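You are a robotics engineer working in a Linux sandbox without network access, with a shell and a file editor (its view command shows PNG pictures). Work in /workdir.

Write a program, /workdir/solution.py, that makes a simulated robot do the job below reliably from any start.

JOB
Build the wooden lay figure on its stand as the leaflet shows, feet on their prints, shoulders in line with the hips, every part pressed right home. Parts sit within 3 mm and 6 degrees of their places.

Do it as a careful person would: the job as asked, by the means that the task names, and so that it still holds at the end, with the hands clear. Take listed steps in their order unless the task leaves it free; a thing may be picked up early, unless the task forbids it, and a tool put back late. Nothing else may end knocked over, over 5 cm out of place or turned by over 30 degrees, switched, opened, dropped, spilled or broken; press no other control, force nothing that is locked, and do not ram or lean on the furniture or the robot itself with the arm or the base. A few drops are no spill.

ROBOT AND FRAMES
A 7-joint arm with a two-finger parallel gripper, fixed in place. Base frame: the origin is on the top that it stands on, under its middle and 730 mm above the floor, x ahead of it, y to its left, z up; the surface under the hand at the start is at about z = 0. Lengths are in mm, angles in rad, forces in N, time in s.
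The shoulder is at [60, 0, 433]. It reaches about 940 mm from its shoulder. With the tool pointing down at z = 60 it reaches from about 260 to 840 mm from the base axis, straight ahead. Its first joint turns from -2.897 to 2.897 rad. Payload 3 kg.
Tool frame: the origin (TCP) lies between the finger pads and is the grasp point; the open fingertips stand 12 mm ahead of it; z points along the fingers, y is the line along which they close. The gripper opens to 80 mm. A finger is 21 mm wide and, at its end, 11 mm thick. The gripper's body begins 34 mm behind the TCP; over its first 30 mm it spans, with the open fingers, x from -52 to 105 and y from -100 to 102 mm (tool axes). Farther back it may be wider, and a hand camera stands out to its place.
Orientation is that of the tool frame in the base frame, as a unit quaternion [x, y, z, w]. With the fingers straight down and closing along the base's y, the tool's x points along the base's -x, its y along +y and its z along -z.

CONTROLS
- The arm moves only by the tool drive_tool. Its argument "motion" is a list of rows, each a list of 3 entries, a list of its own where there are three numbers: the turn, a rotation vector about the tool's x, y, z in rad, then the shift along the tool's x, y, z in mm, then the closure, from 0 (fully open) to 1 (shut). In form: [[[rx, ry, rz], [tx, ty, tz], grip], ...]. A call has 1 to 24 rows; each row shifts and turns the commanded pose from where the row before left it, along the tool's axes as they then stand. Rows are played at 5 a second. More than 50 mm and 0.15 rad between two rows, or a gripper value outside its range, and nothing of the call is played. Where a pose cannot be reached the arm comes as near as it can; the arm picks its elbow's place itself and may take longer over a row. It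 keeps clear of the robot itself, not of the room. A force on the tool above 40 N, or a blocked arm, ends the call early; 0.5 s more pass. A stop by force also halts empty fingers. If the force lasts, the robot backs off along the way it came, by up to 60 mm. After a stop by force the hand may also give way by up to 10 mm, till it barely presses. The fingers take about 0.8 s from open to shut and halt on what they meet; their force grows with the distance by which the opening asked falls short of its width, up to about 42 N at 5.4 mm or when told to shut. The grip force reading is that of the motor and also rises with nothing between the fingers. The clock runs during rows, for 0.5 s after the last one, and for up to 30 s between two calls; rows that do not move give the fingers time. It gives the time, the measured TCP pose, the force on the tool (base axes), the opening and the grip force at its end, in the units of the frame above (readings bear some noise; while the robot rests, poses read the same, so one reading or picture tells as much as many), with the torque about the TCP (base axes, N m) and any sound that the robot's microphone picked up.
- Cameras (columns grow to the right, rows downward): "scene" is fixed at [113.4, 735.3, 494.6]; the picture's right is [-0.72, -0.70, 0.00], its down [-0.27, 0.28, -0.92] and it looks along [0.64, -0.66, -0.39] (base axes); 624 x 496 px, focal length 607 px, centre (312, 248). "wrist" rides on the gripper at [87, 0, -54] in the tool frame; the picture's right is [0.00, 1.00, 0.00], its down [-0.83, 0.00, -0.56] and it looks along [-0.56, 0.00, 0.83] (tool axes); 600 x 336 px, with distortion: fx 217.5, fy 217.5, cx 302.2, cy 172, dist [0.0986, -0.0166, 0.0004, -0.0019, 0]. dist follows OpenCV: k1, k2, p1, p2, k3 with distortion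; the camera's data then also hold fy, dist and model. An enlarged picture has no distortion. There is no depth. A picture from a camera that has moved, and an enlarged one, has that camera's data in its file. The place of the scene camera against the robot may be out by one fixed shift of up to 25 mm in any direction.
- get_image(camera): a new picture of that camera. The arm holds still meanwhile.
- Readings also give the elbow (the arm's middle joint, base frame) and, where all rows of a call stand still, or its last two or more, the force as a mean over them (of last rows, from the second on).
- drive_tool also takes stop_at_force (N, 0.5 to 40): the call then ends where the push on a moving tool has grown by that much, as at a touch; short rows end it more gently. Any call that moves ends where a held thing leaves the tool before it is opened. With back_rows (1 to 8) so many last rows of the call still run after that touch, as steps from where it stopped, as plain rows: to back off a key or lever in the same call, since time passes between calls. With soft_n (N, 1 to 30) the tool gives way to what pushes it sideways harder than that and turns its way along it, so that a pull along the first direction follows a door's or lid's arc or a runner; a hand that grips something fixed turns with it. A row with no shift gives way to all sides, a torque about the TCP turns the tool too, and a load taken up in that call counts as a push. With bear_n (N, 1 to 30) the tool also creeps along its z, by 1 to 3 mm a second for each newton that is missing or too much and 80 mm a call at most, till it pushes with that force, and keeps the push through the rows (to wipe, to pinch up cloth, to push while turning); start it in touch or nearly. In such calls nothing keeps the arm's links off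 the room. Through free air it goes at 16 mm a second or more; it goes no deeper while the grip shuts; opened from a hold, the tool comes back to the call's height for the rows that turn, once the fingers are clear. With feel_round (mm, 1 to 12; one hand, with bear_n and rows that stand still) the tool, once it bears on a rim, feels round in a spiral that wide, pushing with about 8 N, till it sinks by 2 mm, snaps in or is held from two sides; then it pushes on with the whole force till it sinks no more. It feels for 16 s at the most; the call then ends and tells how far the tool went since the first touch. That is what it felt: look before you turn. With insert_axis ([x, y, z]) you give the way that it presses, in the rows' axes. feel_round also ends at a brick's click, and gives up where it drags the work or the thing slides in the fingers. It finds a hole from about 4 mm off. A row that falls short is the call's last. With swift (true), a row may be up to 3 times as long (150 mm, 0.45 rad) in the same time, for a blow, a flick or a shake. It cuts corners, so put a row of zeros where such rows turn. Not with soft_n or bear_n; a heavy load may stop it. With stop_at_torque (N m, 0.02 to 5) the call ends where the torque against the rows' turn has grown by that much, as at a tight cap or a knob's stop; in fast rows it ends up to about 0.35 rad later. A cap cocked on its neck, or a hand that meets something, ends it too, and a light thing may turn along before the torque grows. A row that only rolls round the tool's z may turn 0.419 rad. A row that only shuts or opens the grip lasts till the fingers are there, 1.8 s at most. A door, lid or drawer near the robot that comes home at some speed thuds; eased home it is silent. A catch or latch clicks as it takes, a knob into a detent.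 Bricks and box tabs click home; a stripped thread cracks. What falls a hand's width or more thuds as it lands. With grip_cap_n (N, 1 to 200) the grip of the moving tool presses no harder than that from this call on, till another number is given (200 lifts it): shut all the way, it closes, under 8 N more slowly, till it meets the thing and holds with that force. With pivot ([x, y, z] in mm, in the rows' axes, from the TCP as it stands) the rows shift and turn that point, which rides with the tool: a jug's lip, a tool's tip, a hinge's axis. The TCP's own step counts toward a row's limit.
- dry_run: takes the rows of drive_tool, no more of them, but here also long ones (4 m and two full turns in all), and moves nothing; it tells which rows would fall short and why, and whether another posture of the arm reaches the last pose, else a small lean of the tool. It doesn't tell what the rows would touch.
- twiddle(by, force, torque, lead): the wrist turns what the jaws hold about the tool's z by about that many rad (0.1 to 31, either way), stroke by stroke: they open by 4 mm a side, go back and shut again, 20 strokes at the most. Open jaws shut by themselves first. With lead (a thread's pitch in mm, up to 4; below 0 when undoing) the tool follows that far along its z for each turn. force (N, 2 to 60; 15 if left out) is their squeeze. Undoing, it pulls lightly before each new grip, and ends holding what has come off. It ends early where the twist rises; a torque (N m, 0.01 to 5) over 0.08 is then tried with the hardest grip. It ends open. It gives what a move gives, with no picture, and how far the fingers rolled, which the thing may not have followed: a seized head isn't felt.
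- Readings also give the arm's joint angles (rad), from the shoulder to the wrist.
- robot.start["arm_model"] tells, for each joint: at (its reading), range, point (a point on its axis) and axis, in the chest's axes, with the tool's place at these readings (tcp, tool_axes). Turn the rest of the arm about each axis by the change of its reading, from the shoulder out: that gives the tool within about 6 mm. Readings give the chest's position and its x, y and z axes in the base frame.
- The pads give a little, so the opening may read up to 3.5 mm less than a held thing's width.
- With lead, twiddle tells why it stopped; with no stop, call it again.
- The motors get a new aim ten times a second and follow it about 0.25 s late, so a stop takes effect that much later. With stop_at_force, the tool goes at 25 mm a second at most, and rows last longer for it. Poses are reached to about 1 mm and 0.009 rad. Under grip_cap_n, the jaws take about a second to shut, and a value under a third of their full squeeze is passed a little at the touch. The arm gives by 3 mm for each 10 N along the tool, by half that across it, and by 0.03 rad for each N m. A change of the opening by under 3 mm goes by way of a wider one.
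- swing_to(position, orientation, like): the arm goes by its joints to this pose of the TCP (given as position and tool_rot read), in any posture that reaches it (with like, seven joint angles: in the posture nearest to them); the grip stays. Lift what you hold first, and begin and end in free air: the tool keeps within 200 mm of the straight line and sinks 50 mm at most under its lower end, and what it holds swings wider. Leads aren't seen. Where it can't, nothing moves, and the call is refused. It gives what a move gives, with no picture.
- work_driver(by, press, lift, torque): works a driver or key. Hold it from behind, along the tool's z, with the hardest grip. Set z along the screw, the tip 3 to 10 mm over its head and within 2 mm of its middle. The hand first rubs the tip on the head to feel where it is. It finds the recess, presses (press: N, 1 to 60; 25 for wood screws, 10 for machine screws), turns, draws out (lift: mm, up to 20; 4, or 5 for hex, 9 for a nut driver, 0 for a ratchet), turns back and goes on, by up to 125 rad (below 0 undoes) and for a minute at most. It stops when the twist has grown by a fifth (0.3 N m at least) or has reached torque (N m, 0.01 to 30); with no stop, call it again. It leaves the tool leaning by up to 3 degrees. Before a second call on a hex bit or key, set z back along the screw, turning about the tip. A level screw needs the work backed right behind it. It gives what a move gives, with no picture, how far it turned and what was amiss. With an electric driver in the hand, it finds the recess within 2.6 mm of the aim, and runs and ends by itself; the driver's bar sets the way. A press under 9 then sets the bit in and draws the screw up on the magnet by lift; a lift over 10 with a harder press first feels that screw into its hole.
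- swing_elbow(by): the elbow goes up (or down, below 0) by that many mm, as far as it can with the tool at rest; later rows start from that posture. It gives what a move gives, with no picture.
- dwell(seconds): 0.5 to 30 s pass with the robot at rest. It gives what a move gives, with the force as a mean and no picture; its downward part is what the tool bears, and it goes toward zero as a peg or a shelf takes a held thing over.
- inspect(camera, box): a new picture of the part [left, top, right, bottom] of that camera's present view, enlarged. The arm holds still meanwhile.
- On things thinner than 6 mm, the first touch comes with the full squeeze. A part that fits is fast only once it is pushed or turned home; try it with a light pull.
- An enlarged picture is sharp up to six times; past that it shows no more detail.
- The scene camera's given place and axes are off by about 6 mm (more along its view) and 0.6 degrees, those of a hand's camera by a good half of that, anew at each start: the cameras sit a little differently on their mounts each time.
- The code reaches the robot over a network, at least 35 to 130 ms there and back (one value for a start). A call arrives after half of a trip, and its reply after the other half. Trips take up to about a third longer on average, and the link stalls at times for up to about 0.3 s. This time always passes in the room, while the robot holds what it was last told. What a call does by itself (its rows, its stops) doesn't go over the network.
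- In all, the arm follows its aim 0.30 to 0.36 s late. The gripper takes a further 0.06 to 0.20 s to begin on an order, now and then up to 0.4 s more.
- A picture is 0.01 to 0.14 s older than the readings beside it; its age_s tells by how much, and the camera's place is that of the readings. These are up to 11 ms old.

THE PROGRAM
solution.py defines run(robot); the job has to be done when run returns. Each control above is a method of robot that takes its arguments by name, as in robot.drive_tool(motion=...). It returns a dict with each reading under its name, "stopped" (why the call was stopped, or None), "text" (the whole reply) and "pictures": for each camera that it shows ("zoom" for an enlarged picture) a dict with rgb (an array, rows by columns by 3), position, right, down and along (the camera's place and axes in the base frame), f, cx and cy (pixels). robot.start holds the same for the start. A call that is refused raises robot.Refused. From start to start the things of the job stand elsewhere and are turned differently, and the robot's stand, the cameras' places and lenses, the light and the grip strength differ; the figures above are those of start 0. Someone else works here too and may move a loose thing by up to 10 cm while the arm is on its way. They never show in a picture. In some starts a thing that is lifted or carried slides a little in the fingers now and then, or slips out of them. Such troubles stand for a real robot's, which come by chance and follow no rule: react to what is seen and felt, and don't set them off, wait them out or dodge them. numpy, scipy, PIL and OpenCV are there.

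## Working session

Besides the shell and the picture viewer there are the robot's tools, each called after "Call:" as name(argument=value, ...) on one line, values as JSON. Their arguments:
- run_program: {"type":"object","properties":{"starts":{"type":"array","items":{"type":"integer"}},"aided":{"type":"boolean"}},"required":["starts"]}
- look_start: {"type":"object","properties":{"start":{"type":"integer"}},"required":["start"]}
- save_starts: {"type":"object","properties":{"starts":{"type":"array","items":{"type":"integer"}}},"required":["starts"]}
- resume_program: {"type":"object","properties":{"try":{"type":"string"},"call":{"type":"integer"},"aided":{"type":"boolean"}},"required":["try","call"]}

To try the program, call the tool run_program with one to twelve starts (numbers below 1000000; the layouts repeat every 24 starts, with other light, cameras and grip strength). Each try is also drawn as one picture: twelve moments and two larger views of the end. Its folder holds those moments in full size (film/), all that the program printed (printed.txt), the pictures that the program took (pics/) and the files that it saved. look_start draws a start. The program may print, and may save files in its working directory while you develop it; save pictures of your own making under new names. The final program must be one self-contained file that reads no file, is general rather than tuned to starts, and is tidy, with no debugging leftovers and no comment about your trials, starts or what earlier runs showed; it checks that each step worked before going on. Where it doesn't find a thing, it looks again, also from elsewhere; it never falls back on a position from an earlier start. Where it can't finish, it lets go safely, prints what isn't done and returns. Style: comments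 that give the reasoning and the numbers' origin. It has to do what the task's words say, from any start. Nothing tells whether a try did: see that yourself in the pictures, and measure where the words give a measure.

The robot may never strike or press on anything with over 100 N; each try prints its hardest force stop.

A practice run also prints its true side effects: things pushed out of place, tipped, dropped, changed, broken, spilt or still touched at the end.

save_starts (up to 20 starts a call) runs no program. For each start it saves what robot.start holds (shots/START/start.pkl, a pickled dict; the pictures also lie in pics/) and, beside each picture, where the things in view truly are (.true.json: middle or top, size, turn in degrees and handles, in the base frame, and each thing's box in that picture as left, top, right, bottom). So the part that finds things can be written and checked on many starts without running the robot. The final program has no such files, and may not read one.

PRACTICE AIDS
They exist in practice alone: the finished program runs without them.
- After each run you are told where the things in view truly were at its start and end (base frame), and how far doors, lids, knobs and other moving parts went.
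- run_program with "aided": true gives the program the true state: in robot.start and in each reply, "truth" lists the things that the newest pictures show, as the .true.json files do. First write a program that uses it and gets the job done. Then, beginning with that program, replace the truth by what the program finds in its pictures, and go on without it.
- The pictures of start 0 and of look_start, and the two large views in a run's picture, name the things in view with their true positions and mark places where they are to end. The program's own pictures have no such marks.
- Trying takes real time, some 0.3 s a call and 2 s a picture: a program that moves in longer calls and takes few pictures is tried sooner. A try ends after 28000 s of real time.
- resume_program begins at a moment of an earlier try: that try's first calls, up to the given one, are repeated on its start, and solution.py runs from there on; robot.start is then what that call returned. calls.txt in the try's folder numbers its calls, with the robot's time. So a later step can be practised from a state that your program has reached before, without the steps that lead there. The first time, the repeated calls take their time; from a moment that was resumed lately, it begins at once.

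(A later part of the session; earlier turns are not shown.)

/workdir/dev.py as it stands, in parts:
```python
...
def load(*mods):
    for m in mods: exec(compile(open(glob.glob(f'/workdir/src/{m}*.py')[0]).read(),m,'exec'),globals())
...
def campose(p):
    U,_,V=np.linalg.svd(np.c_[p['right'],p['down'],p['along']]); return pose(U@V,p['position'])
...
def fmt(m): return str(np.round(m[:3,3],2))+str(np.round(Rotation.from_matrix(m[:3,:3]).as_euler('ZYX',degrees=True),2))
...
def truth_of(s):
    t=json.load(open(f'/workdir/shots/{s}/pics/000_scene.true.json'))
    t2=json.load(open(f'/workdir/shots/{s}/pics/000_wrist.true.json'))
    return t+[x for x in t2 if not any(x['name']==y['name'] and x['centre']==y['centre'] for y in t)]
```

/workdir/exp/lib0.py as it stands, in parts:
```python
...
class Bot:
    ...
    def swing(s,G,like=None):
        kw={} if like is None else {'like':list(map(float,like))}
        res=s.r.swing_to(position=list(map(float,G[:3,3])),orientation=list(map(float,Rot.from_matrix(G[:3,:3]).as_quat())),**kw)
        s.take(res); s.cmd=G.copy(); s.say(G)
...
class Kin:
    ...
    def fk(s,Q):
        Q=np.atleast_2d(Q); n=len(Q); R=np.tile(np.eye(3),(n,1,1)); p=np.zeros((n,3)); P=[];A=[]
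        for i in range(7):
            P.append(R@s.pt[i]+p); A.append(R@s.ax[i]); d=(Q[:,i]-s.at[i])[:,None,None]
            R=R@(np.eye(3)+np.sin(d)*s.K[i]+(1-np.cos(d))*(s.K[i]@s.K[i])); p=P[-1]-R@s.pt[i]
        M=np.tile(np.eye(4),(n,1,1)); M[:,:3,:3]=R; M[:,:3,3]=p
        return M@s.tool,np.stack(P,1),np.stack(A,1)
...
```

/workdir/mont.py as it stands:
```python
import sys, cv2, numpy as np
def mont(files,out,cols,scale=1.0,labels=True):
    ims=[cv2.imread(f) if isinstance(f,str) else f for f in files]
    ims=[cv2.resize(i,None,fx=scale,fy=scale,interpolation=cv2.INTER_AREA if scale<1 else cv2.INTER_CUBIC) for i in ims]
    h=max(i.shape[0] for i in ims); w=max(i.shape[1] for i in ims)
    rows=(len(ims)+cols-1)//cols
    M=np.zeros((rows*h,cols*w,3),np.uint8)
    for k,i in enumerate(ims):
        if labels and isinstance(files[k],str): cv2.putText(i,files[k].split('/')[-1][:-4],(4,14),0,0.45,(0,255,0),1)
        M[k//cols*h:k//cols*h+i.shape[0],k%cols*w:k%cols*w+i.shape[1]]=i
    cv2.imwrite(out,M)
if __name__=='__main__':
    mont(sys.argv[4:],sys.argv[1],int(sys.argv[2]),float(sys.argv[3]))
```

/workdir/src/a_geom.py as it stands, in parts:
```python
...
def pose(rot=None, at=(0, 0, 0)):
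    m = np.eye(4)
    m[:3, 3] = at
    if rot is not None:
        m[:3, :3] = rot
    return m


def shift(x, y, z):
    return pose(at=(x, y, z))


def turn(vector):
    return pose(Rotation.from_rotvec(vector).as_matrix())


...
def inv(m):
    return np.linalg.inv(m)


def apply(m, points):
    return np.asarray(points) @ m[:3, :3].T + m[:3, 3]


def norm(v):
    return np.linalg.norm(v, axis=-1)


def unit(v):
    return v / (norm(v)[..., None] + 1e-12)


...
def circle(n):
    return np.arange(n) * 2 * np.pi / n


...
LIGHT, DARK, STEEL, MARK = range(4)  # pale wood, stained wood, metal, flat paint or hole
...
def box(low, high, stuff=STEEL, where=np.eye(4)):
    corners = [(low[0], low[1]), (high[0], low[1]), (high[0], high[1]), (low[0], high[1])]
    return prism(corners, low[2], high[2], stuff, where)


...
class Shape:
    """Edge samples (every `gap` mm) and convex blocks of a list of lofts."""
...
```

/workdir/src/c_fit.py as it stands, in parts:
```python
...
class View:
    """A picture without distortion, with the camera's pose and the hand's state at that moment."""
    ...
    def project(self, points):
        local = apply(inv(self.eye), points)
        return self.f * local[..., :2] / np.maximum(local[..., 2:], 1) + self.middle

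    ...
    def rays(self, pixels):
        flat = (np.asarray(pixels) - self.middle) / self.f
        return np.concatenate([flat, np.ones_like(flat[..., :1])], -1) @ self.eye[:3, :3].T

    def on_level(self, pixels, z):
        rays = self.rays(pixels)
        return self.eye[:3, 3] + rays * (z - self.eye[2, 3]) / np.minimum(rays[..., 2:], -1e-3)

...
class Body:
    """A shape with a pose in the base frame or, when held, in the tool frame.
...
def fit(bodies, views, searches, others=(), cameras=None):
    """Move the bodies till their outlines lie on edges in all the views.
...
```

View /workdir/v/a.jpg

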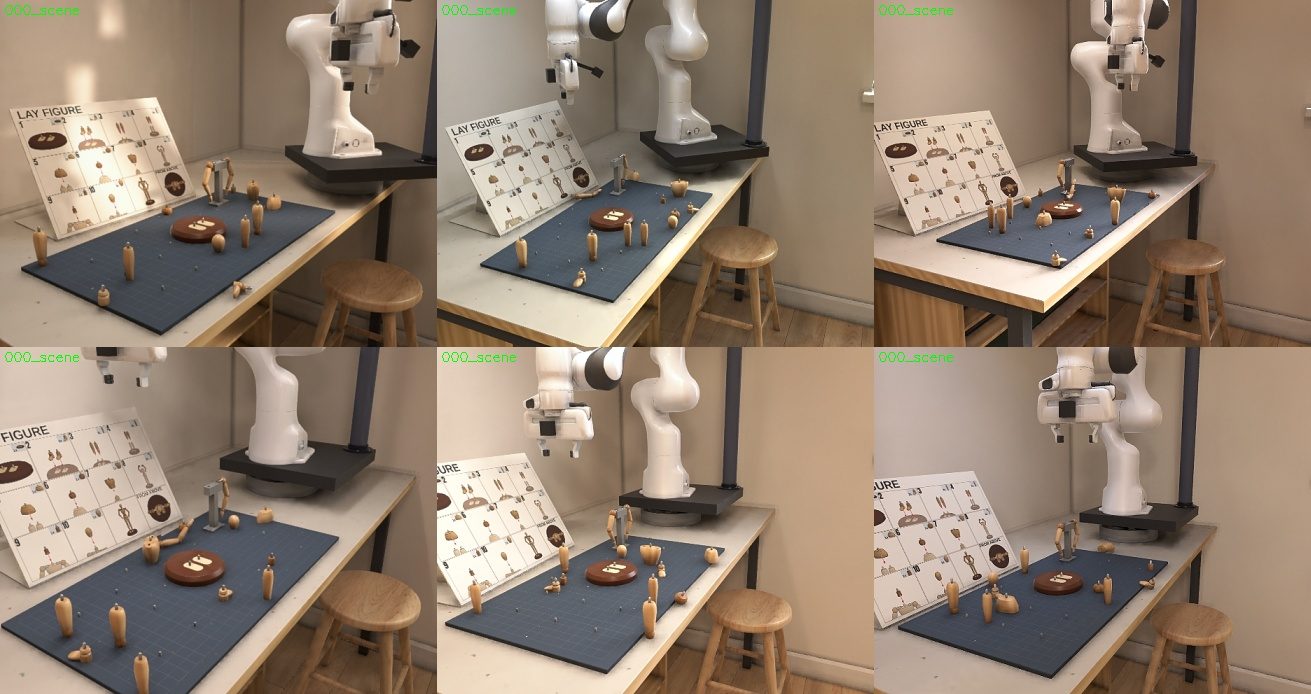

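```bash
cd /workdir && python3 - <<'E'
import json
for s in (0,1):
    t=json.load(open(f'shots/{s}/pics/000_scene.true.json')); print(type(t), str(t)[:300])
import glob
print(sorted(glob.glob('shots/0/pics/*')))
E
```

```text
<class 'dict'> {'time_s': 0.0, 'things': [{'name': 'wooden pelvis', 'centre': [754.0, 234.0, 27.0], 'size': [51.0, 32.0, 38.0], 'yaw': 65.0, 'tilt': 0, 'foot_top_z': [8.0, 46.0], 'box': [214, 313, 248, 340]}, {'name': 'wooden arm', 'centre': [402.0, 15.0, 73.0], 'size': [52.0, 18.0, 102.0], 'yaw': -180.0, 'tilt': 
<class 'dict'> {'time_s': 0.0, 'things': [{'name': 'wooden pelvis', 'centre': [276.0, 198.0, 27.0], 'size': [51.0, 32.0, 38.0], 'yaw': -125.0, 'tilt': 0, 'foot_top_z': [8.0, 46.0], 'box': [381, 275, 402, 301]}, {'name': 'wooden arm', 'centre': [380.0, 118.0, 73.0], 'size': [52.0, 18.0, 102.0], 'yaw': -135.0, 'tilt
['shots/0/pics/000_scene.json', 'shots/0/pics/000_scene.png', 'shots/0/pics/000_scene.true.json', 'shots/0/pics/000_wrist.json', 'shots/0/pics/000_wrist.png', 'shots/0/pics/000_wrist.true.json']
```

```bash
cd /workdir && sed -i "s#000_scene.true.json'))#000_scene.true.json'))['things']#; s#000_wrist.true.json'))#000_wrist.true.json'))['things']#" dev.py && python3 - <<'E'
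from dev import *
for s in range(24):
    t=truth_of(s)
    st=[x for x in t if 'stand' in x['name']][0]; ya=np.radians(st['yaw']-180); R=np.array([[np.cos(ya),np.sin(ya)],[-np.sin(ya),np.cos(ya)]])
    L=[x for x in t if 'leaflet' in x['name']][0]
    rel=lambda x:R@(np.array(x['centre'][:2])-st['centre'][:2])
    P=np.array([rel(x) for x in t if not any(k in x['name'] for k in('leaflet','mat','stand'))])
    print(s,st['centre'][:2],round(np.degrees(ya))%360,'leaf',rel(L).round(),round((L['yaw']-st['yaw']+180)%360-180),'n',len(P),'x',P[:,0].min().round(),P[:,0].max().round(),'y',P[:,1].min().round(),P[:,1].max().round(),'dmin',np.sort(np.linalg.norm(P,axis=1))[:2].round(), 'base',(R@-np.array(st['centre'][:2])).round())
E
python3 mont.py v/a.jpg 2 1.1 $(for s in 7 2 10 16; do echo shots/$s/pics/000_scene.png; done)
```

```text
0 [630.0, 100.0] 0 leaf [ -71. -301.] -2 n 13 x -238.0 242.0 y -122.0 202.0 dmin [105. 130.] base [-630. -100.]Traceback (most recent call last):
  File "<stdin>", line 5, in <module>
IndexError: list index out of range
```

View /workdir/v/a.jpg

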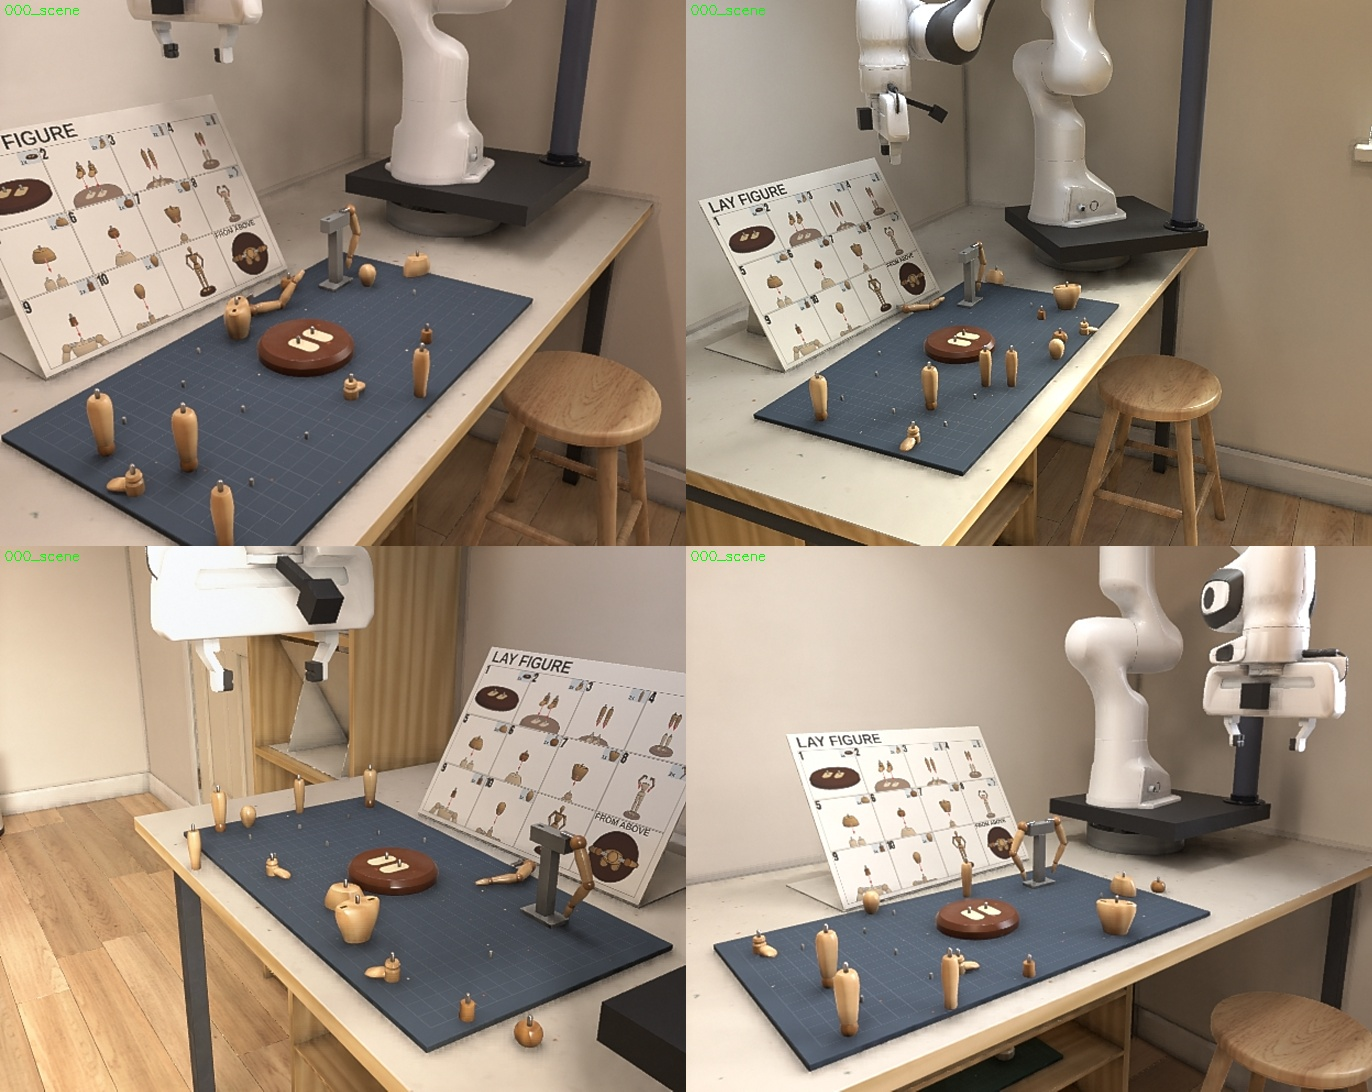

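```bash
cd /workdir && python3 - <<'E'
from dev import *
print([ (x['name']) for x in truth_of(1)])
def sv(s):
    p=pickle.load(open(f'shots/{s}/start.pkl','rb'))['pictures']['scene']; return View('scene',p,campose(p),np.eye(4),80)
for s,o,pts in [(7,(0,0),[(346,172),(527,197),(590,160)]),(2,(686,0),[(1004,207),(1053,236),(1208,232)]),(16,(686,546),[(1050,799),(1163,822),(1270,804)])]:
    v=sv(s); print(s,v.eye[:3,3],v.on_level((np.array(pts)-o)/1.1,100).round())
# leaflet corners
for s,o,top,bot in [(2,(686,0),[(700,200),(876,158)],[(781,371),(942,292)]),(16,(686,546),[(787,735),(977,727)],[(845,910),(1020,862)]),(7,(0,0),[(212,95)],[(44,378),(285,270)])]:
    v=sv(s); L=[x for x in truth_of(s) if 'leaflet' in x['name']][0]; F=inv(shift(*L['centre'][:2],0)@turn([0,0,np.radians(L['yaw']-180)]))
    print(s,apply(F,v.on_level((np.array(top)-o)/1.1,265)).round(),apply(F,v.on_level((np.array(bot)-o)/1.1,0)).round())
for s in range(24):
    t=truth_of(s)
    st=[x for x in t if 'stand' in x['name']][0]; ya=np.radians(st['yaw']-180); R=np.array([[np.cos(ya),np.sin(ya)],[-np.sin(ya),np.cos(ya)]])
    L=[x for x in t if 'leaflet' in x['name']]
    rel=lambda x:R@(np.array(x['centre'][:2])-st['centre'][:2])
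    P=np.array([rel(x) for x in t if not any(k in x['name'] for k in('leaflet','mat','stand'))])
    print(s,st['centre'][:2],round(np.degrees(ya))%360,'leaf',*([rel(L[0]).round(),round((L[0]['yaw']-st['yaw']+180)%360-180)] if L else []),'n',len(P),'x',P[:,0].min().round(),P[:,0].max().round(),'y',P[:,1].min().round(),P[:,1].max().round(),'dmin',np.sort(np.linalg.norm(P,axis=1))[:2].round(), 'base',(R@-np.array(st['centre'][:2])).round())
E
```

```text
['wooden pelvis', 'wooden arm', 'wooden arm', 'wooden foot', 'wooden shin', 'wooden thigh', 'wooden foot', 'wooden shin', 'wooden thigh', 'waist ball', 'wooden chest', 'neck piece', 'egg-shaped head', 'figure stand', 'lay figure work mat']
7 [1214.8  571.   444.2] [[ 154. -132.  100.]
 [ 118.  202.  100.]
 [-188.  218.  100.]]
2 [ 704.3 1543.   540.7] [[ 190.  -59.  100.]
 [ 168.  194.  100.]
 [-143.  275.  100.]]
16 [1058.2  892.8  320.6] [[218. -34. 100.]
 [222. 263. 100.]
 [-82. 295. 100.]]
2 [[ 267.   -1.  265.]
 [-116.    9.  265.]] [[ 249.  109.    0.]
 [-155.  122.    0.]]Traceback (most recent call last):
  File "<stdin>", line 9, in <module>
IndexError: list index out of range
```

```bash
cd /workdir && python3 - <<'E'
from dev import *
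for s in range(24):
    t=truth_of(s); S=pickle.load(open(f'shots/{s}/start.pkl','rb'))
    st=[x for x in t if 'stand' in x['name']][0]; ya=np.radians(st['yaw']-180); R=np.array([[np.cos(ya),np.sin(ya)],[-np.sin(ya),np.cos(ya)]])
    L=[x for x in t if 'leaflet' in x['name']]
    rel=lambda x:R@(np.array(x['centre'][:2])-st['centre'][:2])
    P=np.array([rel(x) for x in t if not any(k in x['name'] for k in('leaflet','mat','stand'))])
    print(s,st['centre'],round(np.degrees(ya))%360,'leaf',*([rel(L[0]).round(),round((L[0]['yaw']-st['yaw']+180)%360-180)] if L else []),'n',len(P),'x',P[:,0].min().round(),P[:,0].max().round(),'y',P[:,1].min().round(),P[:,1].max().round(),'d',np.sort(np.linalg.norm(P,axis=1))[:1].round(), 'base',(R@-np.array(st['centre'][:2])).round(),np.round(S['chest position']),'hand',np.round(R@(np.array(S['position'][:2])-st['centre'][:2])),round(S['position'][2]),'cam',np.round(R@(np.array(S['pictures']['scene']['position'][:2])-st['centre'][:2])),round(S['pictures']['scene']['position'][2]))
E
```

```text
0 [630.0, 100.0, 23.0] 0 leaf [ -71. -301.] -2 n 13 x -238.0 242.0 y -122.0 202.0 d [105.] base [-630. -100.] [  0.   0. 433.] hand [-154.   -8.] 331 cam [-517.  635.] 495
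1 [481.0, 339.0, 23.0] 45 leaf n 13 x -295.0 301.0 y -139.0 210.0 d [104.] base [-580.  100.] [  0.  -0. 433.] hand [-140.  275.] 316 cam [702. 557.] 353
2 [410.0, 410.0, 23.0] 45 leaf [ -35. -294.] -5 n 13 x -322.0 286.0 y -154.0 174.0 d [139.] base [-580.    0.] [ -0.  -0. 433.] hand [-135. -212.] 303 cam [1009.  593.] 541
3 [580.0, 0.0, 23.0] 0 leaf n 13 x -304.0 282.0 y -174.0 193.0 d [110.] base [-580.    0.] [ -0.   0. 433.] hand [-144.  296.] 249 cam [785. 359.] 383
4 [339.0, 410.0, 23.0] 45 leaf n 13 x -258.0 300.0 y -147.0 172.0 d [107.] base [-530.  -50.] [  0.   0. 433.] hand [-148.  127.] 352 cam [1096.  624.] 413Traceback (most recent call last):
  File "<stdin>", line 4, in <module>
IndexError: list index out of range
```

```bash
cd /workdir && python3 - <<'E'
from dev import *
for s in range(5,24):
    t=truth_of(s); S=pickle.load(open(f'shots/{s}/start.pkl','rb'))
    st=[x for x in t if 'stand' in x['name']]
    if not st: print(s,'no stand',len(t),[x['name'][:12] for x in t][-3:]); continue
    st=st[0]; ya=np.radians(st['yaw']-180); R=np.array([[np.cos(ya),np.sin(ya)],[-np.sin(ya),np.cos(ya)]])
    L=[x for x in t if 'leaflet' in x['name']]
    rel=lambda x:R@(np.array(x['centre'][:2])-st['centre'][:2])
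    P=np.array([rel(x) for x in t if not any(k in x['name'] for k in('leaflet','mat','stand'))])
    print(s,st['centre'][:2],round(np.degrees(ya))%360,'leaf',*([rel(L[0]).round(),round((L[0]['yaw']-st['yaw']+180)%360-180)] if L else []),'n',len(P),'x',P[:,0].min().round(),P[:,0].max().round(),'y',P[:,1].min().round(),P[:,1].max().round(),'d',np.sort(np.linalg.norm(P,axis=1))[:1].round(), 'base',(R@-np.array(st['centre'][:2])).round(),np.round(S['chest position'][2]),'hand',np.round(R@(np.array(S['position'][:2])-st['centre'][:2])),round(S['position'][2]),'cam',np.round(R@(np.array(S['pictures']['scene']['position'][:2])-st['centre'][:2])),round(S['pictures']['scene']['position'][2]))
E
python3 mont.py v/a.jpg 4 0.55 $(for s in $(seq 0 23); do echo shots/$s/pics/000_wrist.png; done)
```

```text
5 no stand 13 ['wooden chest', 'neck piece', 'egg-shaped h']
6 [480.0, 200.0] 0 leaf n 13 x -236.0 335.0 y -146.0 200.0 d [99.] base [-480. -200.] 433.0 hand [-166.  141.] 308 cam [-625.  576.] 353
7 [580.0, 100.0] 0 leaf [  -3. -301.] -4 n 13 x -298.0 293.0 y -134.0 163.0 d [102.] base [-580. -100.] 433.0 hand [ -64. -212.] 352 cam [635. 471.] 444
8 [530.0, 150.0] 0 leaf [   9. -313.] 4 n 13 x -333.0 300.0 y -134.0 201.0 d [105.] base [-530. -150.] 433.0 hand [4. 9.] 302 cam [725. 434.] 414
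9 [480.0, 200.0] 0 leaf [ -51. -309.] 10 n 13 x -228.0 303.0 y -85.0 196.0 d [106.] base [-480. -200.] 433.0 hand [   5. -191.] 261 cam [688. 601.] 422
10 [580.0, 100.0] 0 leaf n 13 x -343.0 292.0 y -130.0 207.0 d [111.] base [-580. -100.] 433.0 hand [-127.  229.] 314 cam [-709.  523.] 413
11 [580.0, 100.0] 0 leaf [  47. -305.] 5 n 13 x -228.0 259.0 y -134.0 194.0 d [110.] base [-580. -100.] 433.0 hand [-130. -230.] 273 cam [724. 453.] 363
12 [340.0, 481.0] 45 leaf [ -15. -310.] 5 n 13 x -303.0 276.0 y -132.0 202.0 d [94.] base [-581. -100.] 433.0 hand [-159.   31.] 318 cam [784. 251.] 319
13 [480.0, 100.0] 0 leaf [ -52. -284.] 2 n 13 x -238.0 324.0 y -127.0 169.0 d [115.] base [-480. -100.] 433.0 hand [-50.  13.] 258 cam [777. 439.] 342
14 [580.0, 50.0] 0 leaf [ 118. -279.] 1 n 13 x -340.0 222.0 y -140.0 191.0 d [102.] base [-580.  -50.] 433.0 hand [-97.  -3.] 356 cam [751. 476.] 343
15 [339.0, 339.0] 45 leaf [ -64. -311.] 2 n 13 x -233.0 283.0 y -130.0 206.0 d [117.] base [-479.    0.] 433.0 hand [ -38. -202.] 340 cam [886. 862.] 578
16 no stand 13 ['wooden chest', 'neck piece', 'egg-shaped h']
17 [481.0, 339.0] 45 leaf n 13 x -291.0 298.0 y -172.0 127.0 d [93.] base [-580.  100.] 433.0 hand [-153.  127.] 340 cam [-814.  837.] 626
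18 no stand 14 ['neck piece', 'egg-shaped h', 'lay figure l']
19 [630.0, 100.0] 0 leaf [ -15. -297.] -5 n 13 x -350.0 260.0 y -138.0 197.0 d [111.] base [-630. -100.] 433.0 hand [-146. -138.] 283 cam [-636.  690.] 347
20 [580.0, 150.0] 0 leaf n 13 x -299.0 289.0 y -85.0 190.0 d [111.] base [-580. -150.] 433.0 hand [-98. 135.] 291 cam [1077.  522.] 465
21 [481.0, -339.0] 315 leaf [ -69. -309.] 6 n 13 x -228.0 260.0 y -142.0 141.0 d [101.] base [-580. -100.] 433.0 hand [-145.    6.] 331 cam [615. 524.] 490
22 [580.0, 100.0] 0 leaf n 13 x -228.0 299.0 y -121.0 199.0 d [108.] base [-580. -100.] 433.0 hand [-197.  156.] 272 cam [829. 893.] 598
23 [530.0, 100.0] 0 leaf n 13 x -358.0 282.0 y -109.0 203.0 d [107.] base [-530. -100.] 433.0 hand [-154.  189.] 254 cam [738. 373.] 329
```

View /workdir/v/a.jpg

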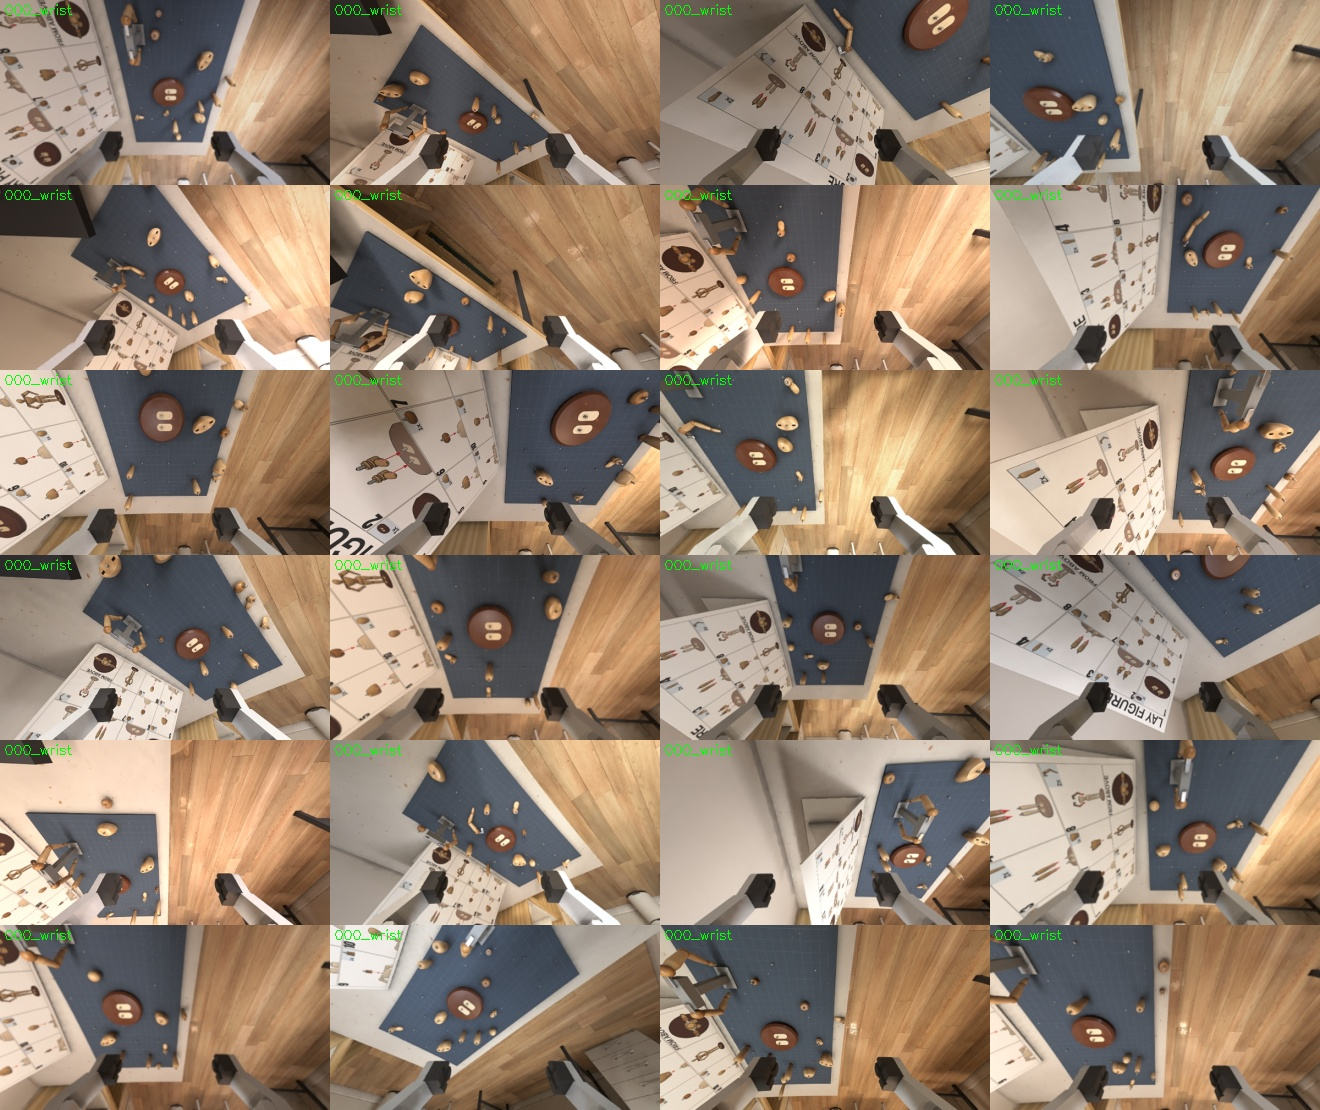

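```bash
cd /workdir && python3 - <<'E'
from dev import *
ims=[]
for s in (1,4,12,16,18,11):
    p=pickle.load(open(f'shots/{s}/start.pkl','rb'))['pictures']['wrist']
    K=np.array([[p['f'],0,p['cx']-.5],[0,p['fy'],p['cy']-.5],[0,0,1]])
    q=dict(p,rgb=cv2.undistort(p['rgb'],K,np.array(p['dist'])))
    v=View('wrist',q,campose(p),np.eye(4),80)
    im=cv2.resize((255*(q['rgb'][:,:,::-1]/255.)**.6).astype(np.uint8),None,fx=1,fy=1)
    if s in (18,11):
        L=[x for x in truth_of(s) if 'leaflet' in x['name']][0]; F=shift(*L['centre'][:2],0)@turn([0,0,np.radians(L['yaw']-180)])
        for P in ([(-210,96.5,0),(210,96.5,0),(210,-96.5,0),(-210,-96.5,0)],[(-210,96.5,0),(210,96.5,0),(210,-38,265),(-210,-38,265)]):
            cv2.polylines(im,[v.project(apply(F,P)).astype(np.int32)],True,(0,255,0),1)
    else:
      for z,c in ((100,(0,255,0)),(70,(0,0,255))):
        for y in (-150,0,150):
            for x in (100,150,200): cv2.circle(im,tuple(v.project(np.array([x,y,z])).astype(int)),2,c,-1)
    ims.append(im)
mont(ims,'v/a.jpg',2,1.1)
E
```

```text
(no output)
```

View /workdir/v/a.jpg

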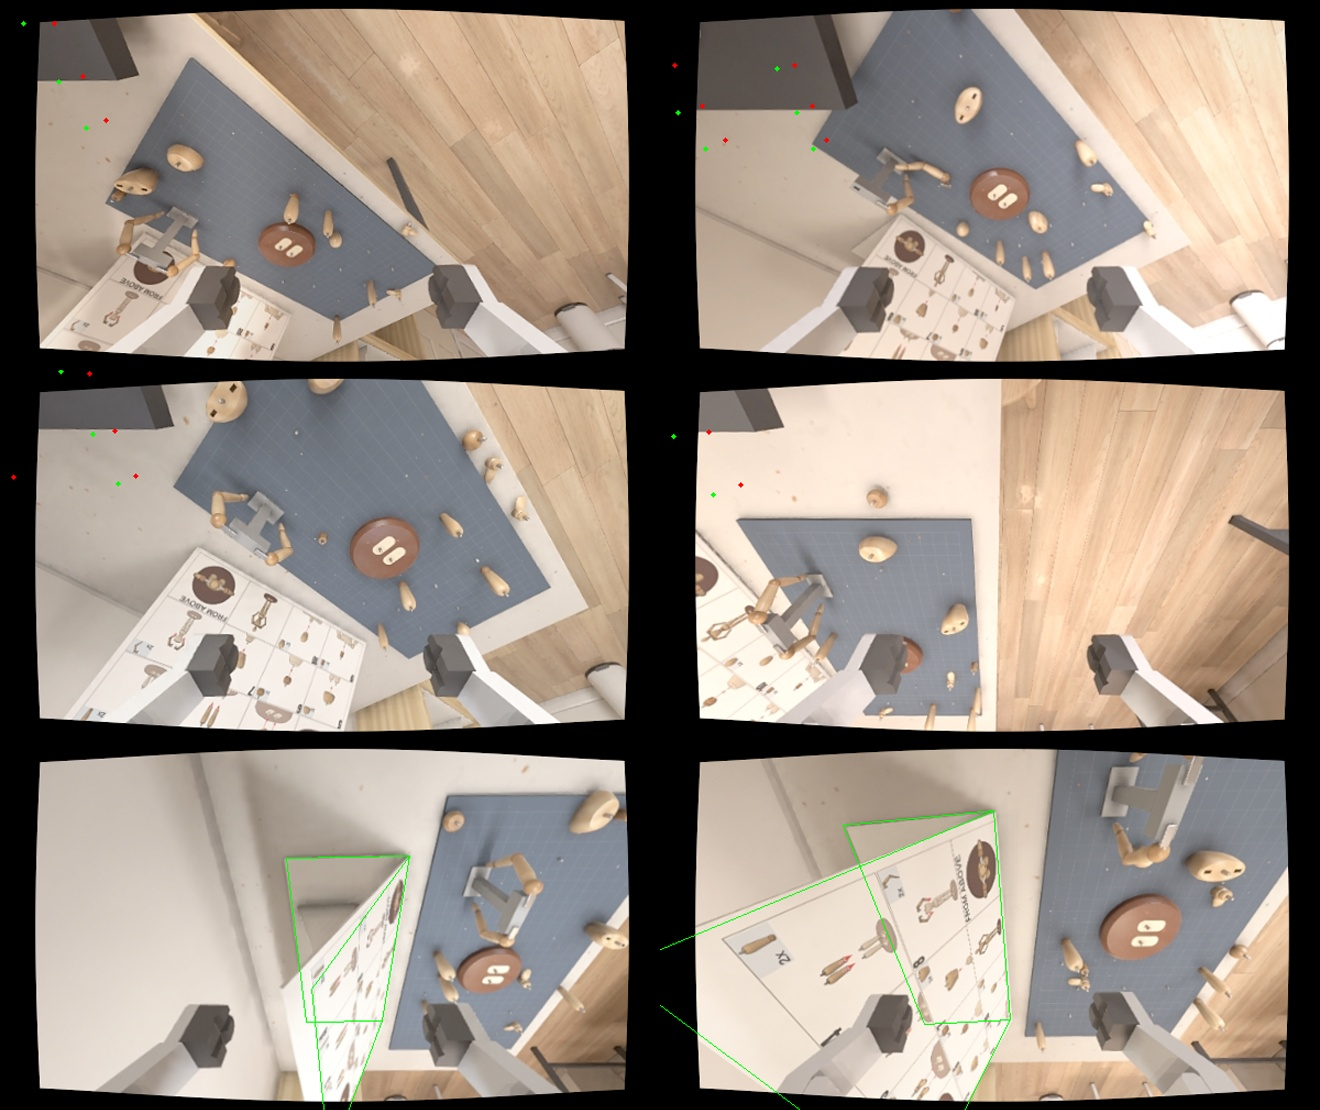

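```bash
cd /workdir && cat >> dev.py <<'E'
def startviews(s):
    S=pickle.load(open(f'/workdir/shots/{s}/start.pkl','rb')); p=S['pictures']['wrist']
    K=np.array([[p['f'],0,p['cx']-.5],[0,p['fy'],p['cy']-.5],[0,0,1]])
    q=dict(p,rgb=cv2.undistort(p['rgb'],K,np.array(p['dist']))); tool=pose(Rotation.from_quat(S['tool_rot']).as_matrix(),S['position'])
    return View('wrist',q,campose(p),tool,80),View('scene',S['pictures']['scene'],campose(S['pictures']['scene']),tool,80)
def tri(vp):
    A=np.zeros((3,3));b=np.zeros(3)
    for v,p in vp:
        d=unit(v.rays(np.array(p,float))); M=np.eye(3)-np.outer(d,d); A+=M; b+=M@v.eye[:3,3]
    return np.linalg.solve(A,b)
E
python3 - <<'E'
from dev import *
V=[startviews(s)[0] for s in (1,4,12,16)]
for P in ([(118,81),(182,110),(158,59),(105,62)],[(138,75),(197,102),(174,55),(123,57)]):
    print(tri(zip(V,np.array(P)/1.1)))
for s in (18,11,7,9,2,15,0,19):
    L=[x for x in truth_of(s) if 'leaflet' in x['name']][0]; F=shift(*L['centre'][:2],0)@turn([0,0,np.radians(L['yaw']-180)])
    sh=Shape([box((-210,-2,0),(210,0,297),MARK)],gap=5)
    b=Body(sh,F@shift(0,96.5,0)@turn([.5,0,0]),doubt=(3,3,1,.1,.002,.01)); fit([b],[startviews(s)[0]],[15,8,4,3]); print(s,b.support,fmt(inv(F)@b.pose),apply(inv(F)@b.pose,[0,0,297]))
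E
```

```text
[150.61 199.53  77.29]
[147.18 209.74  60.08]Traceback (most recent call last):
  File "<stdin>", line 8, in <module>
  File "c_", line 121, in fit
  File "c_", line 85, in outline_in
  File "a_", line 168, in outline
  File "a_", line 145, in hides
ValueError: operands could not be broadcast together with shapes (0,) (3,) 
```

```bash
cd /workdir && python3 - <<'E'
from dev import *
for s in range(24):
    for x in truth_of(s):
        c=x['centre']
        if 'mat' in x['name'] or 'leaflet' in x['name']: continue
        if c[0]<235 and abs(c[1])<290 or np.hypot(c[0],c[1])>880: print(s,x['name'],c,x['tilt'],round(np.hypot(c[0],c[1])))
for s in (18,11,7,9,2,15,0,19):
    L=[x for x in truth_of(s) if 'leaflet' in x['name']][0]; F=shift(*L['centre'][:2],0)@turn([0,0,np.radians(L['yaw']-180)])
    sh=Shape([box((-210,-2,0),(210,0,297),STEEL)],gap=5)
    b=Body(sh,F@shift(0,96.5,0)@turn([.5,0,0]),doubt=(3,3,1,.1,.002,.01)); fit([b],[startviews(s)[0]],[15,8,4,3]); print(s,round(b.support,2),fmt(inv(F)@b.pose),apply(inv(F)@b.pose,[0,0,297]))
E
```

```text
0 egg-shaped head [872.0, 150.0, 25.0] 0 885
1 wooden foot [656.0, 589.0, 23.0] 0 882
1 wooden thigh [775.0, 445.0, 45.0] 0 894
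6 wooden shin [815.0, 333.0, 33.0] 0 880
7 wooden foot [873.0, 113.0, 23.0] 0 880
7 wooden shin [873.0, 235.0, 41.0] 0 904
8 neck piece [197.0, 104.0, 7.0] 93 223
10 wooden thigh [861.0, 229.0, 45.0] 0 891
12 wooden chest [124.0, 269.0, 35.0] 0 296
15 wooden chest [96.0, 253.0, 35.0] 0 271
15 neck piece [223.0, 199.0, 21.0] 0 299
16 wooden thigh [841.0, 355.0, 45.0] 0 913
18 egg-shaped head [898.0, 132.0, 25.0] 0 908
19 wooden thigh [890.0, 72.0, 45.0] 0 893
20 wooden foot [869.0, 249.0, 23.0] 0 904
22 wooden shin [879.0, 59.0, 41.0] 0 881
23 wooden chest [172.0, 103.0, 27.0] 0 200
18 0.47 [ 1.2  96.33  0.09][ 0.69 -0.38 29.4 ] [  1.21 -49.46 258.84]
11 0.68 [ 0.62 99.01  1.81][ 0.2  -0.05 29.34] [  0.91 -46.52 260.72]
7 0.46 [ 1.09 98.95  0.57][-0.12  0.04 28.94] [  0.97 -44.77 260.49]
9 0.58 [ 2.32 97.37  0.63][ 0.22 -0.13 29.64] [  2.31 -49.51 258.77]
2 0.6 [-1.38 99.59  1.79][ 0.21 -0.05 30.2 ] [ -1.04 -49.8  258.49]
15 0.61 [ 0.07 94.07  1.58][-0.26  0.04 30.03] [ -0.46 -54.57 258.7 ]
0 0.62 [ 2.07 97.56  0.76][ 0.34 -0.18 29.43] [  2.1  -48.4  259.42]
19 0.56 [-1.17 92.17 -1.49][-0.38  0.09 29.18] [ -1.71 -52.64 257.81]
```

```bash
cd /workdir && python3 - <<'E'
from dev import *
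for r in ('008','009','010'):
    L=pickle.load(open(glob.glob(f'runs/{r}*/log.pkl')[0],'rb')); n=0
    for l in L:
        z=l['pose'][:3,2]; p=l['pose'][:3,3]; az=np.arctan2(p[1],p[0]-60); zz=turn([0,0,-az])[:3,:3]@z
        if abs(zz[1])>.15 or abs(l['q'][2])>.15:
            n+=1
            if n<9: print(r,p.round(),'az %.2f'%az,zz,l['q'])
E
grep -rn "joints allow" runs/00[3-9]*/printed.txt | head -3 | cut -c1-300
```

```text
008 [291. 501. 366.] az 1.14 [-0. -0. -1.] [ 0.72  0.09  0.43  2.14 -0.05  0.92 -1.18]
008 [290. 501. 365.] az 1.14 [ 0. -0. -1.] [ 0.78  0.09  0.37  2.15 -0.04  0.91  0.38]
008 [291. 501. 366.] az 1.14 [ 0.3   0.84 -0.45] [ 0.47  0.17  0.4   2.23  1.23  1.14 -2.29]
008 [579. 249. 103.] az 0.45 [-0. -0. -1.] [ 0.75  0.7  -0.27  2.05  0.4   0.44  0.18]
008 [579. 248. 200.] az 0.45 [ 0. -0. -1.] [ 0.84  0.47 -0.39  2.12  0.31  0.6   0.24]
008 [289. 501. 382.] az 1.14 [ 0.3   0.84 -0.45] [ 0.86  0.12 -0.    2.22  1.26  1.21 -2.27]
008 [819.  75. 110.] az 0.10 [-0.   -0.01 -1.  ] [ 0.37  1.2  -0.45  1.07  0.5   0.96 -0.11]
008 [818.  74. 200.] az 0.10 [ 0.    0.01 -1.  ] [ 0.41  1.03 -0.49  1.17  0.49  1.05 -0.12]
009 [593.  66. 173.] az 0.12 [-0.1   0.38 -0.92] [ 0.19  0.48 -0.14  2.13  0.65  0.79  0.73]
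009 [433.  99. 172.] az 0.26 [ 0.38 -0.1  -0.92] [ 1.13  0.38 -0.87  2.91 -0.38 -0.43  0.72]
009 [563.  55. 172.] az 0.11 [ 0.  0. -1.] [-0.13  0.38  0.22  2.36 -0.2   0.42 -0.95]
009 [629. 100. 172.] az 0.17 [-0.  0. -1.] [-0.41  0.6   0.57  2.08 -0.56  0.61 -2.59]
009 [495.  73. 231.] az 0.17 [-0. -0. -1.] [-0.01  0.07  0.17  2.6  -0.03  0.47  1.76]
009 [588.  82. 232.] az 0.15 [ 0. -0. -1.] [-0.34  0.31  0.48  2.27 -0.26  0.6  -3.64]
009 [379. -18. 202.] az -0.06 [ 0.  0. -1.] [ 0.08 -0.11 -0.15  2.98 -0.06  0.27  1.55]
009 [379. -18. 202.] az -0.06 [ 0.  0. -1.] [ 0.08 -0.11 -0.15  2.98 -0.06  0.27  1.55]
010 [ 466. -373.  163.] az -0.74 [-0.13  0.37 -0.92] [-0.75  0.53 -0.07  2.05  0.57  0.8   0.71]
010 [ 389. -247.  162.] az -0.64 [ 0.38 -0.05 -0.92] [-0.2   0.36 -0.45  2.84 -0.19 -0.43  0.39]
010 [ 443. -355.  164.] az -0.75 [ 0. -0. -1.] [-1.12  0.45  0.34  2.3  -0.34  0.44 -0.92]
010 [ 511. -370.  164.] az -0.69 [ 0. -0. -1.] [-1.37  0.68  0.67  2.04 -0.7   0.66 -2.58]
010 [ 461. -319.  162.] az -0.67 [ 0.47 -0.06 -0.88] [-1.11  0.48  0.3   2.25 -2.21  0.12 -1.04]
010 [ 369. -250.  171.] az -0.68 [ 0.  0. -1.] [-1.27  0.21  0.51  2.71 -0.39  0.27 -0.47]
010 [ 427. -126.  170.] az -0.33 [-0. -0. -1.] [-0.77  0.17  0.38  2.74 -0.27  0.25  0.81]
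010 [ 490. -350.   86.] az -0.68 [ 0.01  0.   -1.  ] [-1.22  0.77  0.46  2.08 -0.77  0.46 -0.94]
runs/004_start9/printed.txt:14:joints allow a turn about the tool's z of: [1.92, -3.665]
runs/004_start9/printed.txt:16:chest axes: [[1.0, 0.0, 0.0], [0.0, 1.0, 0.0], [0.0, 0.0, 1.0]] dict_keys(['stopped', 'text', 'clock', 'position', 'tool_rot', 'force', 'moment', 'grip_width', 'grasp_force', 'joint angles', 'elbow', "joints allow a turn about the tool's z of", 'chest position', 'chest
runs/006_start9/printed.txt:46:joints allow a turn about the tool's z of: [2.443, -4.887]
```

```bash
cd /workdir && cat > exp/e6.py <<'E'
def run(robot):
    b=Bot(robot); kin=Kin(robot.start); q0=b.q.copy()
    q1=np.array([.75,.55,0,1.5,.6,1.2,-2.2]); G=kin.fk(q1)[0][0]
    print(q0,G[:3,3]); b.swing(G,q1); print(b.res['text']); print(b.q-q1)
    pickle.dump((q0,b.q,robot.start),open('log.pkl','wb'))
E
cat exp/lib0.py exp/e6.py > solution.py
```

```text
(no output)
```

Call:
run_program(starts=[0])

```text
start 0: the program ran to its end; ended at 4 s after 1 calls; force stops 0; side effects: none; picture: runs/011_start0/film.png
truly, at the start (base frame, mm): wooden pelvis middle [754.0, 234.0, 27.0], turned 65.0 degrees; wooden arm middle [402.0, 15.0, 73.0], turned -180.0 degrees; wooden arm middle [478.0, 15.0, 73.0], turned 0.0 degrees; wooden foot middle [758.0, -22.0, 23.0], turned 158.0 degrees; wooden shin middle [678.0, 221.0, 41.0], turned -148.0 degrees; wooden thigh middle [784.0, 130.0, 45.0], turned 125.0 degrees; wooden foot middle [735.0, 92.0, 23.0], turned 71.0 degrees; wooden shin middle [573.0, 302.0, 33.0], turned -60.0 degrees; wooden thigh middle [641.0, 268.0, 45.0], turned 131.0 degrees; waist ball middle [439.0, 60.0, 22.0], turned -40.0 degrees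; wooden chest middle [501.0, 203.0, 35.0], turned -27.0 degrees; neck piece middle [392.0, 72.0, 21.0], turned -83.0 degrees; egg-shaped head middle [872.0, 150.0, 25.0], turned 70.0 degrees; figure stand middle [630.0, 100.0, 23.0], turned 180.0 degrees; lay figure work mat middle [630.0, 110.0, 59.0], turned -180.0 degrees; lay figure leaflet middle [559.0, -201.0, 133.0], turned 178.0 degrees
truly, at the end (base frame, mm): wooden pelvis middle [754.0, 234.0, 27.0], turned 65.0 degrees; wooden arm middle [402.0, 15.0, 73.0], turned -180.0 degrees; wooden arm middle [478.0, 15.0, 73.0], turned 0.0 degrees; wooden foot middle [758.0, -22.0, 23.0], turned 158.0 degrees; wooden shin middle [678.0, 221.0, 41.0], turned -148.0 degrees; wooden thigh middle [784.0, 130.0, 45.0], turned 125.0 degrees; wooden foot middle [735.0, 92.0, 23.0], turned 71.0 degrees; wooden shin middle [573.0, 302.0, 33.0], turned -60.0 degrees; wooden thigh middle [641.0, 268.0, 45.0], turned 131.0 degrees; waist ball middle [439.0, 60.0, 22.0], turned -40.0 degrees; wooden chest middle [501.0, 203.0, 35.0], turned -27.0 degrees; neck piece middle [392.0, 72.0, 21.0], turned -83.0 degrees; egg-shaped head middle [872.0, 150.0, 25.0], turned 70.0 degrees
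[ 0.178 -0.213  0.04   2.594  0.012  0.759  0.208] [504.59609157 538.5743252  365.15049182]
t4.2 p [504.2 538.7 365.1] err [-0.4  0.1 -0.1] [3.1 1.3 0.9] F [-0.3, -0.5, -0.5] M [0.0, -0.05, 0.02] w 80.1 0.1  
clock: 4.2
position: [504.2, 538.7, 365.1]
tool_rot: [0.938, -0.212, -0.237, -0.141]
force: [-0.3, -0.5, -0.5]
moment: [0.0, -0.05, 0.02]
grip_width: 80.1
grasp_force: 0.1
joint angles: [0.707, 0.552, 0.056, 1.501, 0.574, 1.19, -2.189]
elbow: [235.5, 155.1, 657.7]
chest position: [0.0, 0.1, 433.1]
chest axes: [[1.0, 0.0001, 0.0], [-0.0001, 1.0, 0.0], [0.0, 0.0, 1.0]]
[-0.043  0.002  0.056  0.001 -0.026 -0.01   0.011]
```

View /workdir/runs/011_start0/film.png

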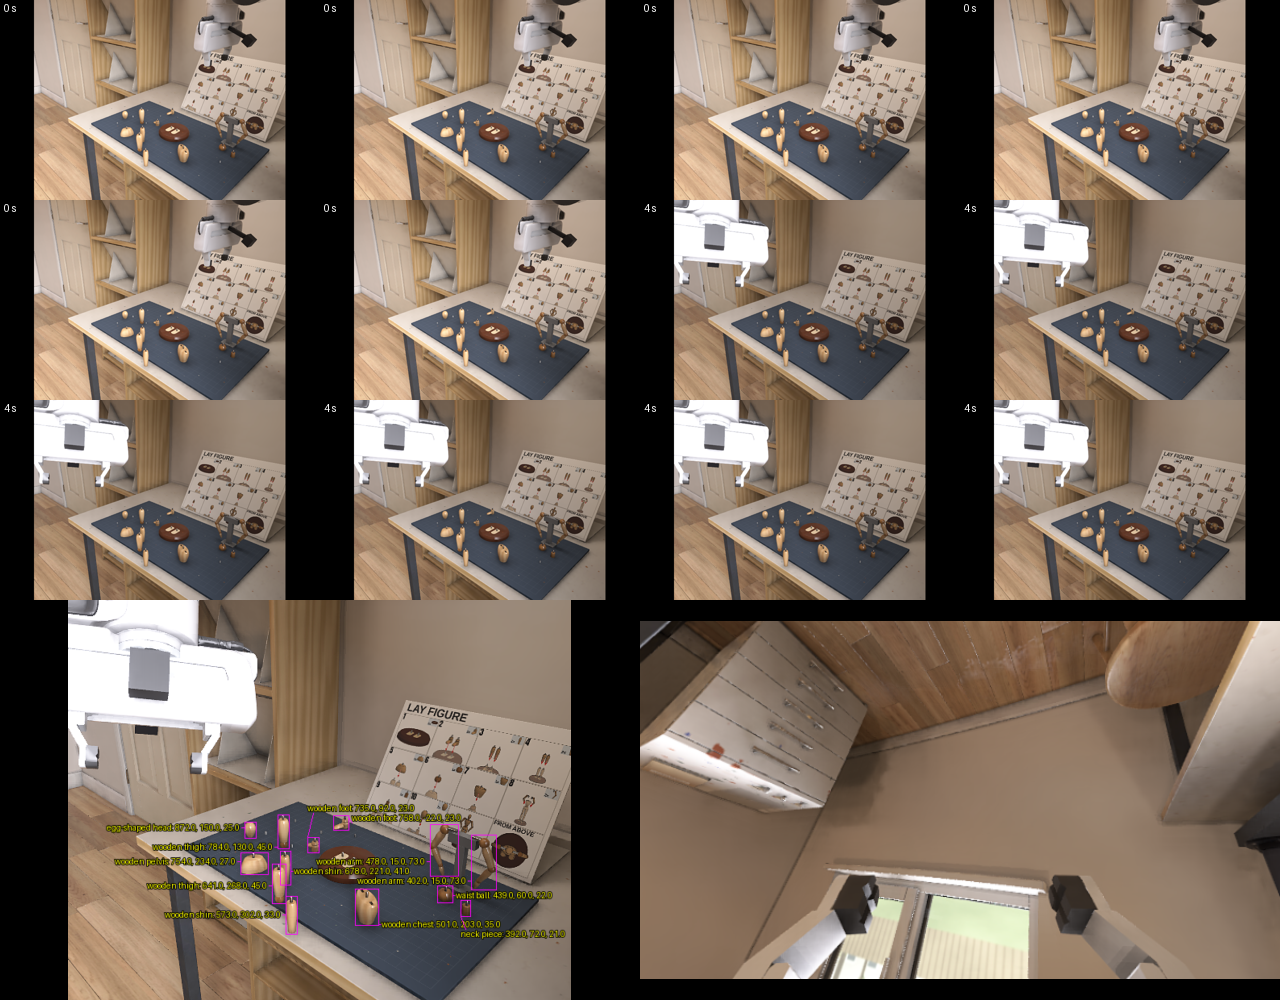

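```bash
cd /workdir && ls runs/011_start0/film; python3 -c "
import cv2,glob
print(cv2.imread(sorted(glob.glob('runs/011_start0/film/*'))[0]).shape)"
```

```text
00_0s.png
01_0s.png
02_0s.png
03_0s.png
04_0s.png
05_0s.png
06_4s.png
07_4s.png
08_4s.png
09_4s.png
10_4s.png
11_4s.png
(400, 640, 3)
```

```bash
cd /workdir && python3 - <<'E'
from dev import *
ims=[]
for s in (11,0,7,19):
    L=[x for x in truth_of(s) if 'leaflet' in x['name']][0]; F=shift(*L['centre'][:2],0)@turn([0,0,np.radians(L['yaw']-180)])@shift(0,96.5,0)@turn([np.radians(30),0,0])
    v=startviews(s)[0]
    sh=Shape([box((-210,-2,0),(210,0,300),STEEL)],gap=5)
    b=Body(sh,F,doubt=(3,3,2,.01,.005,.01)); fit([b],[v],[8,4,3]); F=b.pose
    X,Z=np.meshgrid(np.arange(250,-250,-1.),np.arange(340,-40,-1.))
    px=v.project(apply(F,np.stack([X,0*X,Z],-1))).astype(np.float32)
    im=cv2.remap(v.rgb[:,:,::-1].copy(),px,None,cv2.INTER_CUBIC)
    for x in range(-200,201,50): cv2.line(im,(250-x,0),(250-x,12),(0,255,0)); cv2.putText(im,str(x),(240-x,24),0,.35,(0,255,0))
    for z in range(0,301,50): cv2.line(im,(0,340-z),(12,340-z),(0,255,0)); cv2.putText(im,str(z),(14,344-z),0,.35,(0,255,0))
    ims.append(im)
mont(ims,'v/a.jpg',2,1.2)
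ims=[]
for s in (0,3,6,8,13,14,16,22):
    v=startviews(s)[0]; g=cv2.GaussianBlur(v.rgb.astype(np.float32),(0,0),1)+8
    c=np.log(g[...,0]/g[...,2]); ims.append(cv2.applyColorMap(np.clip((c+.6)/1.8*255,0,255).astype(np.uint8),cv2.COLORMAP_TURBO))
mont(ims,'v/b.jpg',2,.9)
E
```

```text
(no output)
```

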